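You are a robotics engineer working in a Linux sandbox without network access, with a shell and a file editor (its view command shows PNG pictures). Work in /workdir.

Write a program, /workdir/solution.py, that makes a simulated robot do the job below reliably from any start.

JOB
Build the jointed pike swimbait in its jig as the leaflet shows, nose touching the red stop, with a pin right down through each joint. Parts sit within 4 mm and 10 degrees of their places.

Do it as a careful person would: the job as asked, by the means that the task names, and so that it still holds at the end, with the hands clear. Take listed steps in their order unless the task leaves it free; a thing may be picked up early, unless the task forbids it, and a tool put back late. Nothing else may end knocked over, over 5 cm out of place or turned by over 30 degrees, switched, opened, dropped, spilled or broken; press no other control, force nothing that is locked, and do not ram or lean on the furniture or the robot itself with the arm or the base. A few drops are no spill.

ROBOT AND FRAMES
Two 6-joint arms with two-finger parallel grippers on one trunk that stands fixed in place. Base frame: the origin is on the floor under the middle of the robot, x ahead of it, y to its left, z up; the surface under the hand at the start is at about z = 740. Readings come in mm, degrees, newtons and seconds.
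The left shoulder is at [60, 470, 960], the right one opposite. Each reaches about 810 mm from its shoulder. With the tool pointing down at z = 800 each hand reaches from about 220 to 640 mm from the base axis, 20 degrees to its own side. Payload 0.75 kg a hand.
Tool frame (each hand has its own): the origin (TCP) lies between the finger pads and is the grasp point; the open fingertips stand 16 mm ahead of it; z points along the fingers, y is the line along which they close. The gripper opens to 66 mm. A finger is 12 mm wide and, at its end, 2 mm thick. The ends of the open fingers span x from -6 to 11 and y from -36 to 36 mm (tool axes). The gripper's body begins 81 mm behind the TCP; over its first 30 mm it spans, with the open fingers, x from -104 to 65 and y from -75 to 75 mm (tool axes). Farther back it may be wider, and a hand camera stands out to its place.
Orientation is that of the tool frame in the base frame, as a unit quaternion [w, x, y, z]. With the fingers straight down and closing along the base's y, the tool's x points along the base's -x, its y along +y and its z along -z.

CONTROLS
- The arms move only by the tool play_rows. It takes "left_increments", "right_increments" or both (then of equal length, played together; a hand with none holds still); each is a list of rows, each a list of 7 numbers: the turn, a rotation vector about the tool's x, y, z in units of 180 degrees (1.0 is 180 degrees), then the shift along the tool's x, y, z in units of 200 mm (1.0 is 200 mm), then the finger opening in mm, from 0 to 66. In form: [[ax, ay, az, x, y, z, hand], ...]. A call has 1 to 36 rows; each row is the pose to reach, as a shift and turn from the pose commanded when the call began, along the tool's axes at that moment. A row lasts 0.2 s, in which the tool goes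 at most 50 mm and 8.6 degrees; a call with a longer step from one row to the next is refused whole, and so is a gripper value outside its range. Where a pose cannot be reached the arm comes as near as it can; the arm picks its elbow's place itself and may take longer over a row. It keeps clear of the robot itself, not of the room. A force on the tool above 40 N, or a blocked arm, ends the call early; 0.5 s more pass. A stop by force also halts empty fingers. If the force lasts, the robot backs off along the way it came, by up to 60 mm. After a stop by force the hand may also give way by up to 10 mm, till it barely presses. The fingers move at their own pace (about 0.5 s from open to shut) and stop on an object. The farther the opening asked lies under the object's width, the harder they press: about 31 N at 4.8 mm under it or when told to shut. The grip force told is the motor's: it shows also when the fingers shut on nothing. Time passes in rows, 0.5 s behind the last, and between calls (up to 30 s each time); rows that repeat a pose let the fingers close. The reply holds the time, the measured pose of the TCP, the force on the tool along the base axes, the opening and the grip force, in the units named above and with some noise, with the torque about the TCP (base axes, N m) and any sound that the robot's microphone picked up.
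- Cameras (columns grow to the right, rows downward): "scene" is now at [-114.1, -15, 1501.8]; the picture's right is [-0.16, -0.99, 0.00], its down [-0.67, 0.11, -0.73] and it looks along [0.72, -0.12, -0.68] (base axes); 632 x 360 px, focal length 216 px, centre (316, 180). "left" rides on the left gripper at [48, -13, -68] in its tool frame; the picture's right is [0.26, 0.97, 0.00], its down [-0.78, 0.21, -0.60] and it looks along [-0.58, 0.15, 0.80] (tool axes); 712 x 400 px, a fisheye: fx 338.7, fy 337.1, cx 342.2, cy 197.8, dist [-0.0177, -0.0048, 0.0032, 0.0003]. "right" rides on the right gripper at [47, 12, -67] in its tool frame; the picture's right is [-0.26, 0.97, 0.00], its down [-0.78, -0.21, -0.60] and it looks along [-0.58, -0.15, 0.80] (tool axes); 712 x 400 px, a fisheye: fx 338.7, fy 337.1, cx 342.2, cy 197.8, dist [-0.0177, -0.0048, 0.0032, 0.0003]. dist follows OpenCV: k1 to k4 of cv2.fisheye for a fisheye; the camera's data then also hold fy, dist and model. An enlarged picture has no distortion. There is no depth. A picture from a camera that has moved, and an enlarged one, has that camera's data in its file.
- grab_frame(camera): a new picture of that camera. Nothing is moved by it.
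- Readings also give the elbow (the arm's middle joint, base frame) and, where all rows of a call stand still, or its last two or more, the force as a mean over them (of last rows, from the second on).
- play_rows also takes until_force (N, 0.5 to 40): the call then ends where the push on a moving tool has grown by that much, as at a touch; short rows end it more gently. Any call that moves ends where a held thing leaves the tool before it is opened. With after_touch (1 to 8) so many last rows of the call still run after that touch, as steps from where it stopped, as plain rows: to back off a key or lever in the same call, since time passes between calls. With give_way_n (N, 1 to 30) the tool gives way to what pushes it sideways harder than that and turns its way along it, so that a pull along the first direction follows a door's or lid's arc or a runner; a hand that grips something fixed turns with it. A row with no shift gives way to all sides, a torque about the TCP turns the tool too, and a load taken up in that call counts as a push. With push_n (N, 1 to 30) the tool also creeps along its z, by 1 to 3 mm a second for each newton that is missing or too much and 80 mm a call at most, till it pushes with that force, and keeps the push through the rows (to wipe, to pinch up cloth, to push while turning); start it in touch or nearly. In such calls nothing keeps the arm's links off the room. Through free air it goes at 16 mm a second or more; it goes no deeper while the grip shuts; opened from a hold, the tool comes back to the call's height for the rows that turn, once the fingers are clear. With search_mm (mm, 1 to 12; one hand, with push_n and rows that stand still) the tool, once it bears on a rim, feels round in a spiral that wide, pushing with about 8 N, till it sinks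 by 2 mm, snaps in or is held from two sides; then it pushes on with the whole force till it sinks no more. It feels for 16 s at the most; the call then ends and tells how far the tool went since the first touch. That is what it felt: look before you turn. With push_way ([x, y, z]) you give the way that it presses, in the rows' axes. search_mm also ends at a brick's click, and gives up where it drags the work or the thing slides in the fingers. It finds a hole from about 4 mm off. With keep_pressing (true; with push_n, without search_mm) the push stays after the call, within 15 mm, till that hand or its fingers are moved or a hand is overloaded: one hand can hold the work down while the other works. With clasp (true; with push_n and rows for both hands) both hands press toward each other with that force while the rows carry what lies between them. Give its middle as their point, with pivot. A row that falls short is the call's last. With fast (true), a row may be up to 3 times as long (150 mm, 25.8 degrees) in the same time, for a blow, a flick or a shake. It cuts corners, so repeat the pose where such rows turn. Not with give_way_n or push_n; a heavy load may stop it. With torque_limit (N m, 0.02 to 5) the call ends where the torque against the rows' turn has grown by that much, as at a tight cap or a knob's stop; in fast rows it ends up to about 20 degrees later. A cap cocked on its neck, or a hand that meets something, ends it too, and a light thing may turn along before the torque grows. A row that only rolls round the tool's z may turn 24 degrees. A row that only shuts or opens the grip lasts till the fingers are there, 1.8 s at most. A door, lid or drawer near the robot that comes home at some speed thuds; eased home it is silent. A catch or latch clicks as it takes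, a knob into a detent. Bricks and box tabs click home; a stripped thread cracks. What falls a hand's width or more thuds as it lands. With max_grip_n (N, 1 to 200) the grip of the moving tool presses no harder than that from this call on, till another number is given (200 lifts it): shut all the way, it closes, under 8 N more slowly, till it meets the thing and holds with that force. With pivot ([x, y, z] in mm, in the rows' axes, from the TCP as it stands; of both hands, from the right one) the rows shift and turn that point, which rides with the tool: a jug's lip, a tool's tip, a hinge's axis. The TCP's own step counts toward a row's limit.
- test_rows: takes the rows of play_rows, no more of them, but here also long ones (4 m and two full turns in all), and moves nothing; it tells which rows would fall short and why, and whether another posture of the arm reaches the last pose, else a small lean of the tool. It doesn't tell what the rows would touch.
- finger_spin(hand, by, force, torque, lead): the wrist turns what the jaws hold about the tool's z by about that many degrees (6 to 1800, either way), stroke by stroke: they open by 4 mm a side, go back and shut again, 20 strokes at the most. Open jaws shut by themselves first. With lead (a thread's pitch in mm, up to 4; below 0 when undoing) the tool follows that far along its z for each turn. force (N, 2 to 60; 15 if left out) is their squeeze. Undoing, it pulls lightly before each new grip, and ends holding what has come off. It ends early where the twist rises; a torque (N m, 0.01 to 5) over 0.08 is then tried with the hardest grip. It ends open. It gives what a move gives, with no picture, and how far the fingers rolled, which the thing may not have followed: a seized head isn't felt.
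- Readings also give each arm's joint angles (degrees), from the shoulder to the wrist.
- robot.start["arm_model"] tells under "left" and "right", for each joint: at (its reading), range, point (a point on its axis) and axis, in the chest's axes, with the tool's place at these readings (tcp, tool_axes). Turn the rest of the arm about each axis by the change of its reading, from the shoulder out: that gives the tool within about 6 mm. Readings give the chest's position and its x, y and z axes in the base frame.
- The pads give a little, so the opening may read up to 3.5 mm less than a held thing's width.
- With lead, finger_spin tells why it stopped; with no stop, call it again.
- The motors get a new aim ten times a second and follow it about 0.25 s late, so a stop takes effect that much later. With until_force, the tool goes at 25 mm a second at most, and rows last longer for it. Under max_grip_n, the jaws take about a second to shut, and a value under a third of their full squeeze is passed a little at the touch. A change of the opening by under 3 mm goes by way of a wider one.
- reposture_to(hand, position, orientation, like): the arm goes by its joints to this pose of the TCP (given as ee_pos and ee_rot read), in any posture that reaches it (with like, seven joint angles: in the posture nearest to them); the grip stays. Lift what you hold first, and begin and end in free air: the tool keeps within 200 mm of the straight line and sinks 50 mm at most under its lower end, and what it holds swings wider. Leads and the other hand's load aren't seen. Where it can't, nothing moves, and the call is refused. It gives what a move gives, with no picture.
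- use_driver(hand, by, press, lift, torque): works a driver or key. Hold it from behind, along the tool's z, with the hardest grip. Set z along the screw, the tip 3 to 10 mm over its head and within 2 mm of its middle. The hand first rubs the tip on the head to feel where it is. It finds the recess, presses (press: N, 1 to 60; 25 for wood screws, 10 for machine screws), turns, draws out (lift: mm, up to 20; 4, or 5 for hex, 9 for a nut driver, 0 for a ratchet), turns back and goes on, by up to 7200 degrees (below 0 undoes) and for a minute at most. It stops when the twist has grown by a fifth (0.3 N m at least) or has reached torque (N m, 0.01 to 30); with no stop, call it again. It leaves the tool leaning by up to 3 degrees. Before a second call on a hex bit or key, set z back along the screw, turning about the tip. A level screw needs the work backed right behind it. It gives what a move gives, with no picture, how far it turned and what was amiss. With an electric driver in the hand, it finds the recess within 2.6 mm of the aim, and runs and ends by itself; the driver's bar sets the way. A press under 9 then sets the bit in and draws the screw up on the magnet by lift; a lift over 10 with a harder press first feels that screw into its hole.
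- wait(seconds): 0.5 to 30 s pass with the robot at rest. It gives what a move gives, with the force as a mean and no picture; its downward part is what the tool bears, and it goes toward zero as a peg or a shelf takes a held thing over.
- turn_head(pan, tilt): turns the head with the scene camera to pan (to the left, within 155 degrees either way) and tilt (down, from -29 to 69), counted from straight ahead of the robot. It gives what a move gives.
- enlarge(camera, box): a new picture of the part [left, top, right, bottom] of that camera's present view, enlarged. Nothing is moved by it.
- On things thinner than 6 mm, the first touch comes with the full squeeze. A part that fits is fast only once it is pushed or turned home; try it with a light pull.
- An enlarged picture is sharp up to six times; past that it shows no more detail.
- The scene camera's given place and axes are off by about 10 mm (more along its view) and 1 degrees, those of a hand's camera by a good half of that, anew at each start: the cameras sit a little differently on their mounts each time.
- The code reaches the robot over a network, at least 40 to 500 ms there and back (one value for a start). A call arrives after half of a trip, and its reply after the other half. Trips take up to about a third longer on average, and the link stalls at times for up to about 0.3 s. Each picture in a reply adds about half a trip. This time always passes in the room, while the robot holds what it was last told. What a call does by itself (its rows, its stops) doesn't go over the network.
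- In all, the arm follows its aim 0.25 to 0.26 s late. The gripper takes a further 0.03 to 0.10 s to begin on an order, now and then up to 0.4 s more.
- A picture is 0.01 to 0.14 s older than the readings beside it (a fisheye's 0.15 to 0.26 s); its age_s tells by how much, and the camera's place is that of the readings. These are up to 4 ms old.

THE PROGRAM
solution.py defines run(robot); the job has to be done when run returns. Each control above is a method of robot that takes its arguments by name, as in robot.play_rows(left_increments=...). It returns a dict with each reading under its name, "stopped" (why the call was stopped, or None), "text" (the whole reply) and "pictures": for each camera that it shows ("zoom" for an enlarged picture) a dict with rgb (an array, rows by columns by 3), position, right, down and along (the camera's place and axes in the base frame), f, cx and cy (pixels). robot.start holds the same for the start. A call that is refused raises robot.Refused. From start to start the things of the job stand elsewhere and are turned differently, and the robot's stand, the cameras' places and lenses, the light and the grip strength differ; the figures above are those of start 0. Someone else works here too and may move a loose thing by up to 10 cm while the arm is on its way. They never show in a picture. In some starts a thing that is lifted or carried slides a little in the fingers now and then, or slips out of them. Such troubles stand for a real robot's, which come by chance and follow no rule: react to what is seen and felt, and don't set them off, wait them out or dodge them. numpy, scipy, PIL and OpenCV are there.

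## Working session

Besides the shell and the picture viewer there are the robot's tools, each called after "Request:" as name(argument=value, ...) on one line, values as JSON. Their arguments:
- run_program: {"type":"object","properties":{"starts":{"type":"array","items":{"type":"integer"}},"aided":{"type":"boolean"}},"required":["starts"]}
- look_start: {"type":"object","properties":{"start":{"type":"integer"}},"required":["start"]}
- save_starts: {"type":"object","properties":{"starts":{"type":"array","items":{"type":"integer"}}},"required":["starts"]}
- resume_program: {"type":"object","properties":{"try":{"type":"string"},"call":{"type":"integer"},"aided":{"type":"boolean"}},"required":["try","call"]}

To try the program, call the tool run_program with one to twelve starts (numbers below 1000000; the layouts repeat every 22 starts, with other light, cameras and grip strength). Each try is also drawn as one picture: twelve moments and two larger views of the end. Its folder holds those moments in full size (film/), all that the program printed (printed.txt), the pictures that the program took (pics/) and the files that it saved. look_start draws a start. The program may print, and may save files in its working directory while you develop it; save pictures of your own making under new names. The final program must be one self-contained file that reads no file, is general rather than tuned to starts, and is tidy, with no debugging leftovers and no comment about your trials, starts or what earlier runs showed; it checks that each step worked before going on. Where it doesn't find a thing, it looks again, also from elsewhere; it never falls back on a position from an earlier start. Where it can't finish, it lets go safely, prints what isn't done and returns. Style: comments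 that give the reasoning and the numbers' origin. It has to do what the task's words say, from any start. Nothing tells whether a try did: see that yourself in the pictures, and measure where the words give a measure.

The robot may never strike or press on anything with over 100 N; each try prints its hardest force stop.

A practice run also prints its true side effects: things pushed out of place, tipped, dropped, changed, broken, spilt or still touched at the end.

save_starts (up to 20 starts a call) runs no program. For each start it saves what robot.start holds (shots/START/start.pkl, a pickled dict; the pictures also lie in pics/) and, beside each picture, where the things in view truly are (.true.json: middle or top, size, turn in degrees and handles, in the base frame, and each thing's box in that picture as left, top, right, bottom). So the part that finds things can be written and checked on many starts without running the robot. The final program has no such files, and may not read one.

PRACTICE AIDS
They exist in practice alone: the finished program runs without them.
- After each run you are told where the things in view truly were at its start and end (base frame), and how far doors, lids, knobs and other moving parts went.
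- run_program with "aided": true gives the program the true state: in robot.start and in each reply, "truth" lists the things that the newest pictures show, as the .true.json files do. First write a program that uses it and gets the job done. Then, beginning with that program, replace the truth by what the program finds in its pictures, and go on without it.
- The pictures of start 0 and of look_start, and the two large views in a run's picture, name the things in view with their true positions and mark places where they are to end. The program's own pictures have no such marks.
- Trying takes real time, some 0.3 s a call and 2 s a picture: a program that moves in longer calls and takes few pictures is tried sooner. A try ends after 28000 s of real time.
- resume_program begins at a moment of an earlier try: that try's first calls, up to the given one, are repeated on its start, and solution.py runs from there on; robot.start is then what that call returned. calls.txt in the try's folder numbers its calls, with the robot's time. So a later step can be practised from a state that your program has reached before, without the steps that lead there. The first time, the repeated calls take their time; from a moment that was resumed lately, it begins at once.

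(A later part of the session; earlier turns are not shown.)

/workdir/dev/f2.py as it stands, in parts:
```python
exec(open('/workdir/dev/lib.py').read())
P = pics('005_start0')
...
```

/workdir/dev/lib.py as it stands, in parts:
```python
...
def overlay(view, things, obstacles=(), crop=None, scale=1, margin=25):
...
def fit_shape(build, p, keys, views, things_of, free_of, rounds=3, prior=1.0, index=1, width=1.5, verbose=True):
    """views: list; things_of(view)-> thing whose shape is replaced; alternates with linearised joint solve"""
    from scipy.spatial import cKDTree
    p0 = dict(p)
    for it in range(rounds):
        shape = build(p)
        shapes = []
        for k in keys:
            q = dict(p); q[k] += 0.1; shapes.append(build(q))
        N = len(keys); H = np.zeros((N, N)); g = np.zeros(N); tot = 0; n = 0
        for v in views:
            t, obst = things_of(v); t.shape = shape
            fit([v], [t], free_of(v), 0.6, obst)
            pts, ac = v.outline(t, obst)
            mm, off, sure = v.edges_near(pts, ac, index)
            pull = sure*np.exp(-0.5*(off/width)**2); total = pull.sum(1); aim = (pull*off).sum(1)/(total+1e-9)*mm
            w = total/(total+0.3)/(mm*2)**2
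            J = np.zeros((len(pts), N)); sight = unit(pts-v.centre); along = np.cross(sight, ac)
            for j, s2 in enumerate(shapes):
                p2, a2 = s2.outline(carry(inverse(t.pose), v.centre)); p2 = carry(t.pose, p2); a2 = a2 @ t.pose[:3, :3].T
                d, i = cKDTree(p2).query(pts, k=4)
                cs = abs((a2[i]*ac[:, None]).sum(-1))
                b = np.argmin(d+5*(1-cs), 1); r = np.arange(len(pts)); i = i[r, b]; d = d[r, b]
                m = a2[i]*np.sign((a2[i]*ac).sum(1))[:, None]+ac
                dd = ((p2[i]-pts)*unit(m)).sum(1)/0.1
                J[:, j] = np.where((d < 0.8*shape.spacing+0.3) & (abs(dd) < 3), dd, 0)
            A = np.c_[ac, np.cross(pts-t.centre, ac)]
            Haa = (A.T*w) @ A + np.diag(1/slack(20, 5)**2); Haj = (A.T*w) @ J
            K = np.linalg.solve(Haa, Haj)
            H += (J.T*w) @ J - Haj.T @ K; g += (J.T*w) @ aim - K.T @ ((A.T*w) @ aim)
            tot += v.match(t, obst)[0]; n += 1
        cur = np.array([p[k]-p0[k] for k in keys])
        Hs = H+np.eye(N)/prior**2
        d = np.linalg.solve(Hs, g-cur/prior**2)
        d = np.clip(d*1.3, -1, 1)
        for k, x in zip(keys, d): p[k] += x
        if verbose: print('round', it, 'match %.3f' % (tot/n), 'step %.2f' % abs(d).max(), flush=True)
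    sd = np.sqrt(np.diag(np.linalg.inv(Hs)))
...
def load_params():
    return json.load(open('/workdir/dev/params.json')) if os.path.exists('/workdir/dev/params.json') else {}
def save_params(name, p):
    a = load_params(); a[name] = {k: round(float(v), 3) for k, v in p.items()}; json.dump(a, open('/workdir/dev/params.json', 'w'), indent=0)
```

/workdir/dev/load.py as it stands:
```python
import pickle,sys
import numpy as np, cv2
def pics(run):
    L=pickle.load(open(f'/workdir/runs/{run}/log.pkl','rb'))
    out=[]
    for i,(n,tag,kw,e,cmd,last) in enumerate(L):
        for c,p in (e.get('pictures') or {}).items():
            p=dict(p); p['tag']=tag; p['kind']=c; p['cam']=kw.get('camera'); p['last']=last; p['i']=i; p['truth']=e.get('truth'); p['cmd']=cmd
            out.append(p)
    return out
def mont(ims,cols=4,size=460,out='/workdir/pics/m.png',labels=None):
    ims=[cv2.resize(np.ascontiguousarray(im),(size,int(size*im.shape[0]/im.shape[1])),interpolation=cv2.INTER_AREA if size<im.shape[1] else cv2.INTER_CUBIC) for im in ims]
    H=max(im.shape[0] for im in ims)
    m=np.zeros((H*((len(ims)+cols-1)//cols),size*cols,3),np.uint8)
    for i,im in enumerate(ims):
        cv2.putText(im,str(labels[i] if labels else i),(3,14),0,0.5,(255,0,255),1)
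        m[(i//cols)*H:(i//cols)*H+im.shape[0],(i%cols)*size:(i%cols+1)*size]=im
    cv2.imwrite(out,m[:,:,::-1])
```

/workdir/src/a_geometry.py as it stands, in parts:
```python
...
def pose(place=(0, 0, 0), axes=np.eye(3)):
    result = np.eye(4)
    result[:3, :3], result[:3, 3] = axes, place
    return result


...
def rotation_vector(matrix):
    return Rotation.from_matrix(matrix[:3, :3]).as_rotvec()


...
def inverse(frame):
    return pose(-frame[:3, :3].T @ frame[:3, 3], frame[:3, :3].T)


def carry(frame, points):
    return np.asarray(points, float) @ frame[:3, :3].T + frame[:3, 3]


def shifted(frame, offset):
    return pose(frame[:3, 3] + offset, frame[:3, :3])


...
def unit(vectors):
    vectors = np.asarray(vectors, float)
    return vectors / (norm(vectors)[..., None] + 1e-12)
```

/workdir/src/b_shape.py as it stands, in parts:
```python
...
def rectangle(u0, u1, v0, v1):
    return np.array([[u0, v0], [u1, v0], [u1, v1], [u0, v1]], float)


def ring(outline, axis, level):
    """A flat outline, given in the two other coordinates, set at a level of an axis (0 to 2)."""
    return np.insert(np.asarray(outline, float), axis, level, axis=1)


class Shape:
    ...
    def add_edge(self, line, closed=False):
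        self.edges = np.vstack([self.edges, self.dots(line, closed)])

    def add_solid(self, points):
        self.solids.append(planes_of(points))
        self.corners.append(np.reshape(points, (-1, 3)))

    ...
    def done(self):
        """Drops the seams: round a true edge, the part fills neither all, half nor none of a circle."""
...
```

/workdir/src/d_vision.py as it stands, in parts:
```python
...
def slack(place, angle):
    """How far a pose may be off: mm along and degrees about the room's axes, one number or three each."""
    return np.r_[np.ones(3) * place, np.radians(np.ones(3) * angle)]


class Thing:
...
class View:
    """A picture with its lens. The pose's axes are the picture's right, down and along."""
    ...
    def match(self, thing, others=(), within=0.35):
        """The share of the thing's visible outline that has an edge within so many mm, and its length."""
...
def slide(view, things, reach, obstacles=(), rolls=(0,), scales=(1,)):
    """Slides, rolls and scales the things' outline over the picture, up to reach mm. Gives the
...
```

View /workdir/pics/m.png

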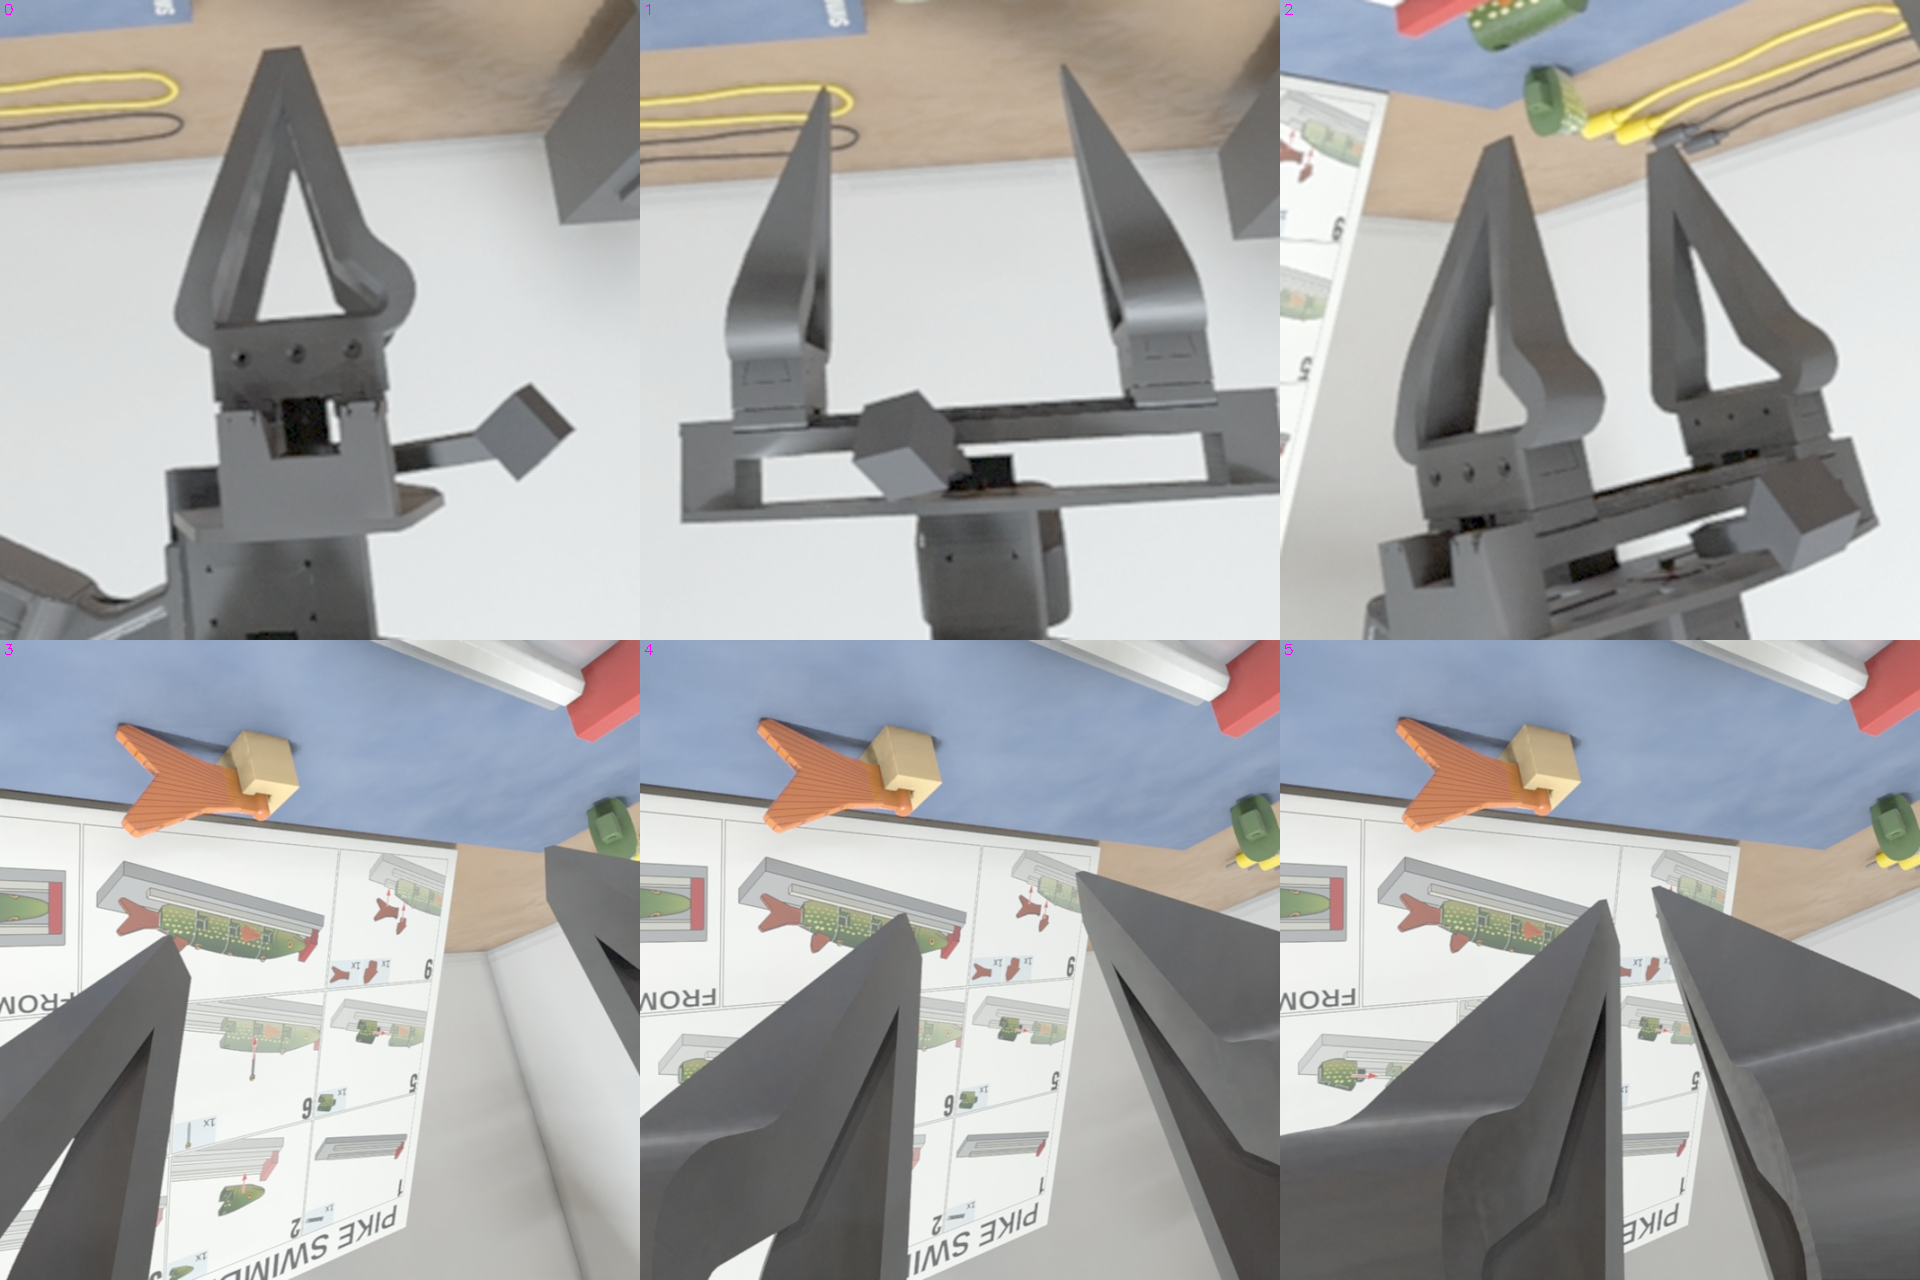

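```bash
cd /workdir && cat >> dev/shapes_p.py <<'E'
def fingers(p, w):
    s = Shape(1.0)
    for k in (-1, 1):
        def rg(z, xa, xb, i, t): return ring(rectangle(xa, xb, k*(w/2+i), k*(w/2+t)), 2, z)
        a = rg(p['z0'], p['xa0'], p['xb0'], p['i0'], p['t0']); b = rg(p['z1'], p['xa1'], p['xb1'], p['i1'], p['t1'])
        s.add_solid([a, b])
        for u, v in zip(a, b): s.add_edge([u, v])
        s.add_edge(a[:2]); s.add_edge(a[1:3]); s.add_edge(a[2:])
        f = (p['z0']-p['zh'])/(p['z0']-p['z1']); yi = lambda f: k*(w/2+p['i0']+f*(p['i1']-p['i0']))
        for x in (p['ha'], p['hb']): s.add_edge([[p['hx'], yi(f), p['zh']], [x, yi(1), p['z1']]])
        s.add_solid([b, rg(-31, p['xa1']-2.5, p['xb1']+7, p['i1'], p['t1']+3), rg(-40, p['xa1']-5, p['xb1']+11, p['i1'], p['t1']+5), rg(-52, p['xa1']-6, p['xb1']+6, p['i1']+1, p['t1']+6)])
    e = s.edges.copy(); s.done(); s.edges = e
    return s
E
python3 - <<'E'
s=open('/workdir/dev/lib.py').read()
s=s.replace("""        shape = build(p)
        shapes = []
        for k in keys:
            q = dict(p); q[k] += 0.1; shapes.append(build(q))
""","""        cache = {}
        def built(v):
            key = getattr(v, 'key', None)
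            if key not in cache:
                bb = build if key is None else (lambda q: build(q, key))
                cache[key] = bb(p), [bb(dict(p, **{k: p[k]+0.1})) for k in keys]
            return cache[key]
""").replace("t, obst = things_of(v); t.shape = shape","t, obst = things_of(v); shape, shapes = built(v); t.shape = shape")
s=s.replace("            Haa = (A.T*w) @ A + np.diag(1/slack(20, 5)**2); Haj = (A.T*w) @ J\n            K = np.linalg.solve(Haa, Haj)\n            H += (J.T*w) @ J - Haj.T @ K; g += (J.T*w) @ aim - K.T @ ((A.T*w) @ aim)",
"""            ga = 0; sl = slack(20, 5)
            if hasattr(v, 'given'):
                A = -np.c_[ac, np.cross(pts-v.centre, ac)]; sl = v.slack
                ga = -np.r_[v.centre-v.given[:3, 3], rotation_vector(v.pose@inverse(v.given))]/sl**2
            Haa = (A.T*w) @ A + np.diag(1/sl**2); Haj = (A.T*w) @ J
            K = np.linalg.solve(Haa, Haj)
            H += (J.T*w) @ J - Haj.T @ K; g += (J.T*w) @ aim - K.T @ ((A.T*w) @ aim + ga)""")
s=s.replace("            fit([v], [t], free_of(v), 0.6, obst)\n","            if hasattr(v, 'given'): v.pose = pose(v.centre, v.given[:3, :3])\n            fit([v], [t], free_of(v), 0.6 if not hasattr(v, 'given') else 2, obst)\n")
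s+='''
def read_pose(r, h):
    q = r[h+'_ee_rot']; return pose(r[h+'_ee_pos'], Rotation.from_quat([q[1], q[2], q[3], q[0]]).as_matrix())
'''
open('/workdir/dev/lib.py','w').write(s)
E
cat > dev/f3.py <<'E'
exec(open('/workdir/dev/lib.py').read())
p = dict(z0=16,xa0=-1.2,xb0=6.2,i0=0,t0=1.3,z1=-24,xa1=-13,xb1=18,i1=1.5,t1=15,zh=2,hx=2.5,ha=-5.5,hb=10.5)
p = dict(p, **load_params().get('finger', {}))
V=[]
def add(pic, r, h):
    v = View(pic); v.pose = inverse(read_pose(r,h))@v.pose; v.given=v.pose.copy(); v.slack=slack(5,0.5)
    w = r[h+'_width']; v.key = 66.2 if w>65 else w; v.t = Thing(fingers(p,v.key), np.eye(4))
    best=None
    for dz in (-12,-6,0,6,12):
        v.pose = shifted(v.given, dz*unit(v.given[:3,3]))
        for _ in range(2):
            m, sc = slide(v,[v.t],15)
            v.pose = shifted(v.pose, -(carry(m,[2.5,0,8])-[2.5,0,8]))
        fit([v],[v.t],{v:v.slack},4)
        s=v.match(v.t)[0]
        if best is None or s>best[0]: best=(s,v.pose)
    v.pose=best[1]
    V.append(v)
for q in pics('006_start0')[4:7]: add(q, q['last'], 'right')
for s in range(20):
    st=pickle.load(open(f'/workdir/shots/{s}/start.pkl','rb'))
    for h in ('left','right'): add(st['pictures'][h], st, h)
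if len(sys.argv)>1:
  for index,rounds in ((1,4),(0,4)):
    p = fit_shape(fingers, p, [k for k in p if k not in ('z1',)], V, lambda v:(v.t,[]), lambda v:{v:v.slack}, rounds=rounds, index=index, prior=2)
  save_params('finger',p)
for v in V[:15]: print(np.round(v.match(v.t),2), v.centre, v.centre-v.given[:3,3], np.degrees(rotation_vector(v.pose@inverse(v.given))))
D=np.array([v.centre-v.given[:3,3] for v in V[3:]]); print(D.mean(0),D.std(0),abs(D).max(0), np.round([v.match(v.t)[0] for v in V],2))
mont([overlay(v,[v.t]) for v in V[:9]],3,640)
E
python3 dev/f3.py 1
```

```text
round 0 match 0.413 step 1.00
round 1 match 0.450 step 1.00
round 2 match 0.511 step 1.00
round 3 match 0.619 step 1.00
{'z0': (18.09, 0.67), 'xa0': (-1.98, 0.56), 'xb0': (8.7, 0.55), 'i0': (0.17, 0.06), 't0': (-0.51, 0.19), 'xa1': (-14.96, 0.6), 'xb1': (16.73, 0.56), 'i1': (3.21, 0.12), 't1': (16.23, 0.35), 'zh': (-0.53, 0.7), 'hx': (2.2, 0.55), 'ha': (-5.18, 0.59), 'hb': (8.05, 0.57)}
round 0 match 0.589 step 1.00
round 1 match 0.688 step 1.00
round 2 match 0.737 step 1.00
round 3 match 0.771 step 1.00
{'z0': (17.31, 0.66), 'xa0': (-2.05, 0.55), 'xb0': (8.35, 0.54), 'i0': (0.2, 0.04), 't0': (0.4, 0.06), 'xa1': (-16.69, 0.58), 'xb1': (16.1, 0.55), 'i1': (4.18, 0.08), 't1': (19.72, 0.33), 'zh': (-1.07, 0.67), 'hx': (1.71, 0.54), 'ha': (-6.61, 0.58), 'hb': (6.48, 0.56)}
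[  0.59 205.  ] [ 50.45   1.58 -61.24] [  3.17 -10.4    6.86] [ 0.93  0.1  -1.08]
[  0.81 386.  ] [ 57.83   7.77 -80.26] [ 10.42  -3.99 -12.36] [-0.27  0.87 -0.2 ]
[  0.8 386. ] [ 57.78   7.48 -80.5 ] [ 10.27  -4.21 -12.37] [-0.4   0.89 -0.55]
[  0.77 384.  ] [ 48.88 -16.6  -71.05] [ 0.55 -3.53 -2.87] [ 0.57  0.6  -0.17]
[  0.8 386. ] [ 57.9    8.27 -78.69] [ 10.6   -2.9  -11.23] [-0.02  0.48 -0.06]
[  0.73 380.  ] [ 48.03 -20.11 -75.15] [ 0.63 -8.54 -7.39] [0.31 0.42 0.33]
[  0.81 390.  ] [ 56.19  17.78 -72.34] [ 7.91  4.61 -4.44] [-0.22  0.63 -0.16]
[  0.76 379.  ] [ 41.91  -5.34 -66.84] [-4.26  6.85  1.33] [-0.06  0.7   0.3 ]
[  0.76 373.  ] [ 47.99  15.17 -83.94] [  0.62   1.44 -16.38] [-0.04  0.3   0.03]
[  0.74 384.  ] [ 45.69  -5.81 -64.95] [-1.24  7.65  3.15] [-0.38  0.96 -0.14]
[  0.78 385.  ] [ 42.92  13.05 -60.85] [-3.8   0.49  7.16] [-0.15  0.6   0.19]
[  0.78 376.  ] [ 41.37  -4.71 -71.33] [-5.6   9.17 -3.15] [0.02 0.12 0.09]
[  0.78 381.  ] [ 49.61  11.2  -75.22] [ 3.34 -1.05 -6.94] [-0.72 -0.08  0.68]
[  0.76 379.  ] [ 39.04 -14.34 -62.31] [-7.83 -2.98  5.44] [ 0.89  0.23 -0.57]
[  0.78 383.  ] [ 46.06  11.1  -69.  ] [-1.73 -2.3  -1.05] [-0.47  0.45  0.6 ]
[-0.55  0.47 -1.84] [5.07 4.79 6.61] [10.6  11.3  16.46] [0.59 0.81 0.8  0.77 0.8  0.73 0.81 0.76 0.76 0.74 0.78 0.78 0.78 0.76 0.78 0.81 0.85 0.74 0.78 0.76 0.79 0.79 0.8  0.78 0.73 0.73 0.85 0.73 0.81 0.71 0.78 0.76 0.79 0.72 0.76 0.8  0.8  0.78 0.83
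 0.76 0.78 0.72 0.78]
```

View /workdir/pics/m.png

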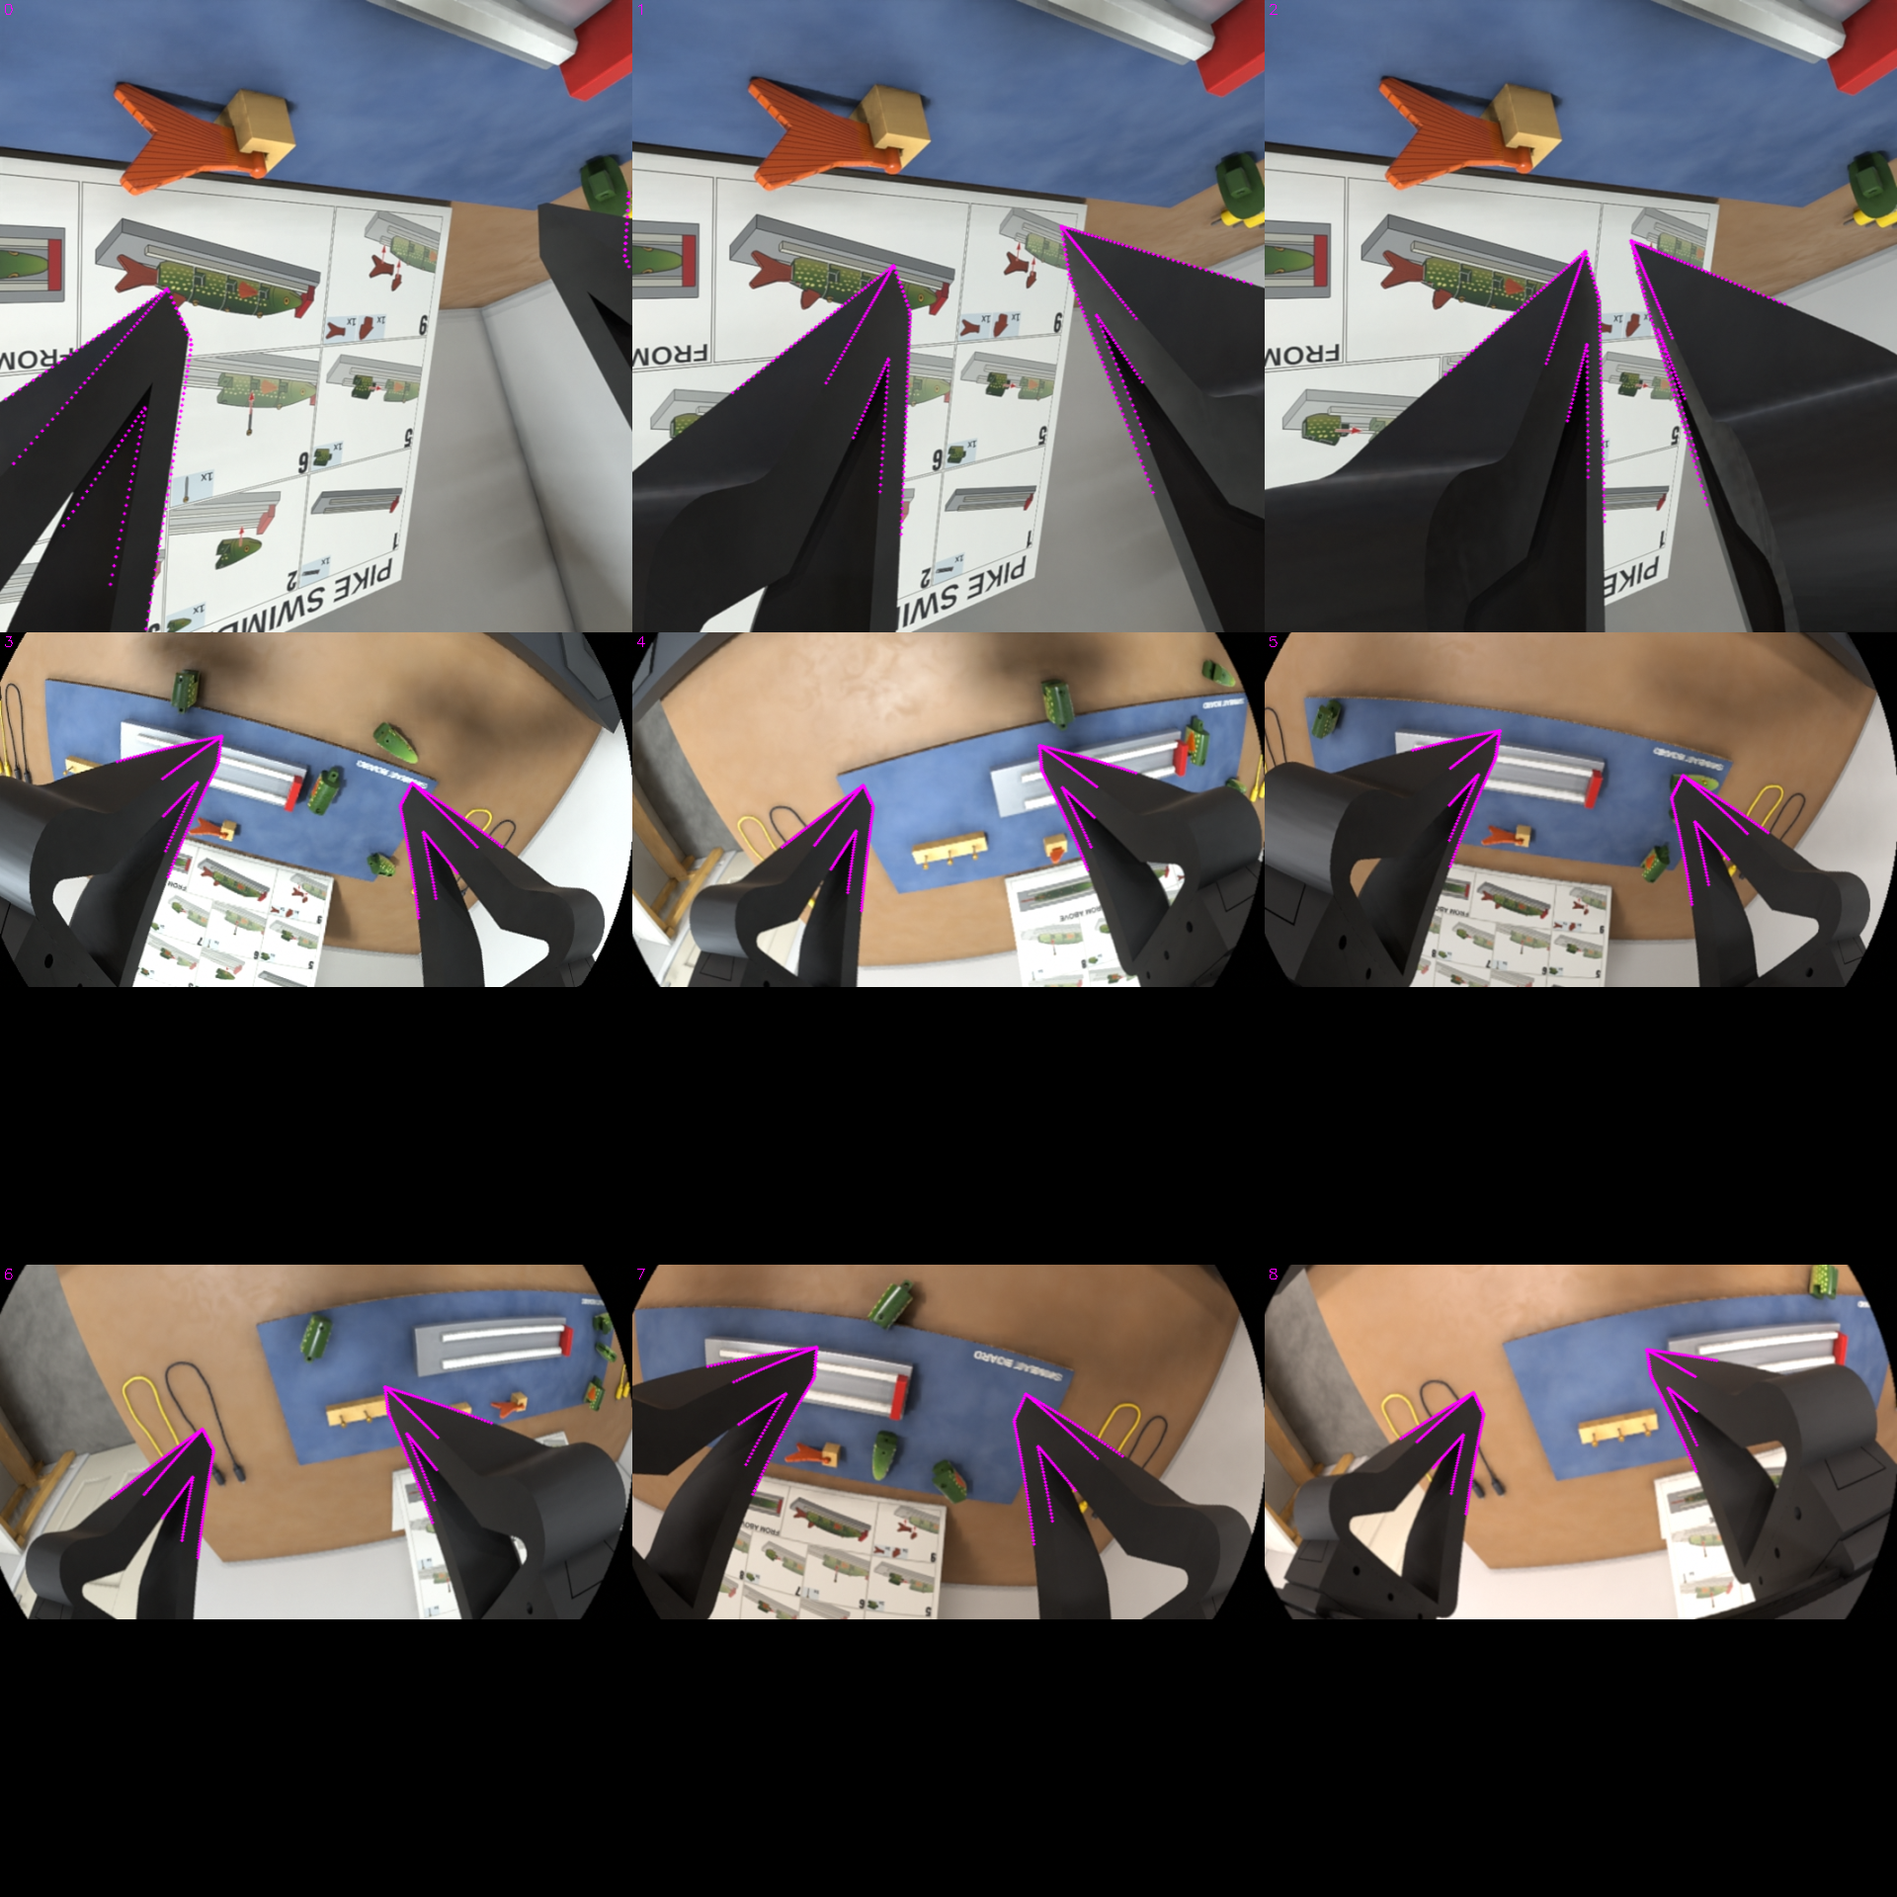

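```bash
cd /workdir && python3 - <<'E'
s=open('dev/f3.py').read()
s=s.replace("pics('006_start0')[4:7]","pics('006_start0')[5:7]")
s=s.replace("if len(sys.argv)>1:","""O=[]
for q in pics('006_start0')[:4]:
    v=View(q); v.key=66.2; v.pose=shifted(v.pose, read_pose(q['last'],'right')[:3,:3]@[10.3,-4,-12.4]); v.t=Thing(fingers(p,66.2), read_pose(q['last'],'left'))
    m,sc=slide(v,[v.t],40,rolls=(-6,-3,0,3,6),scales=(0.9,0.95,1,1.05,1.1)); v.t.pose=m@v.t.pose
    fit([v],[v.t],{v.t:slack(15,4)},3); O.append(v); print(v.match(v.t))
if len(sys.argv)>1:""")
s=s.replace("V, lambda v:(v.t,[]), lambda v:{v:v.slack}","V+O, lambda v:(v.t,[]), lambda v:{v:v.slack} if v in V else {v.t:slack(15,4)}").replace("((1,4),(0,4))","((0,6),(0,6))").replace("V[3:]","V[2:]")
s=s.replace("mont([overlay(v,[v.t]) for v in V[:9]],3,640)","mont([overlay(v,[v.t],crop=True) for v in O+V[:2]],3,640)")
s=s.replace("for v in V[:15]","for v in V[:4]")
open('dev/f3.py','w').write(s)
E
python3 dev/f3.py 1 | tail -14
```

```text
{'z0': (17.1, 0.67), 'xa0': (-2.23, 0.55), 'xb0': (7.91, 0.55), 'i0': (0.01, 0.06), 't0': (0.99, 0.11), 'xa1': (-17.0, 0.59), 'xb1': (15.65, 0.56), 'i1': (4.07, 0.09), 't1': (20.06, 0.34), 'zh': (-1.33, 0.67), 'hx': (1.36, 0.54), 'ha': (-7.03, 0.59), 'hb': (6.08, 0.56)}
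round 0 match 0.790 step 0.25
round 1 match 0.791 step 0.08
round 2 match 0.790 step 0.02
round 3 match 0.791 step 0.01
round 4 match 0.790 step 0.00
round 5 match 0.791 step 0.00
{'z0': (17.08, 0.67), 'xa0': (-2.42, 0.55), 'xb0': (7.71, 0.55), 'i0': (0.01, 0.06), 't0': (1.0, 0.11), 'xa1': (-17.19, 0.59), 'xb1': (15.45, 0.56), 'i1': (4.07, 0.09), 't1': (20.05, 0.34), 'zh': (-1.35, 0.67), 'hx': (1.17, 0.54), 'ha': (-7.21, 0.59), 'hb': (5.88, 0.56)}
[  0.84 373.  ] [ 58.3    7.78 -76.94] [10.88 -3.98 -9.05] [-0.1   0.11 -0.33]
[  0.88 376.  ] [ 56.92   7.52 -74.2 ] [ 9.42 -4.17 -6.07] [-0.13  0.03 -0.59]
[  0.8 373. ] [ 49.2  -16.73 -68.78] [ 0.87 -3.66 -0.6 ] [ 0.38  0.05 -0.13]
[  0.81 376.  ] [ 58.25   8.31 -76.26] [10.95 -2.86 -8.8 ] [ 0.05 -0.06 -0.08]
[-0.31  0.48  0.35] [5.09 4.83 6.56] [10.95 11.55 15.02] [0.84 0.88 0.8  0.81 0.74 0.83 0.78 0.76 0.77 0.81 0.79 0.78 0.77 0.8  0.84 0.88 0.75 0.8  0.77 0.8  0.8  0.84 0.79 0.75 0.76 0.89 0.75 0.84 0.73 0.8  0.77 0.81 0.72 0.78 0.81 0.82 0.79 0.86 0.77
 0.8  0.74 0.8 ]
```

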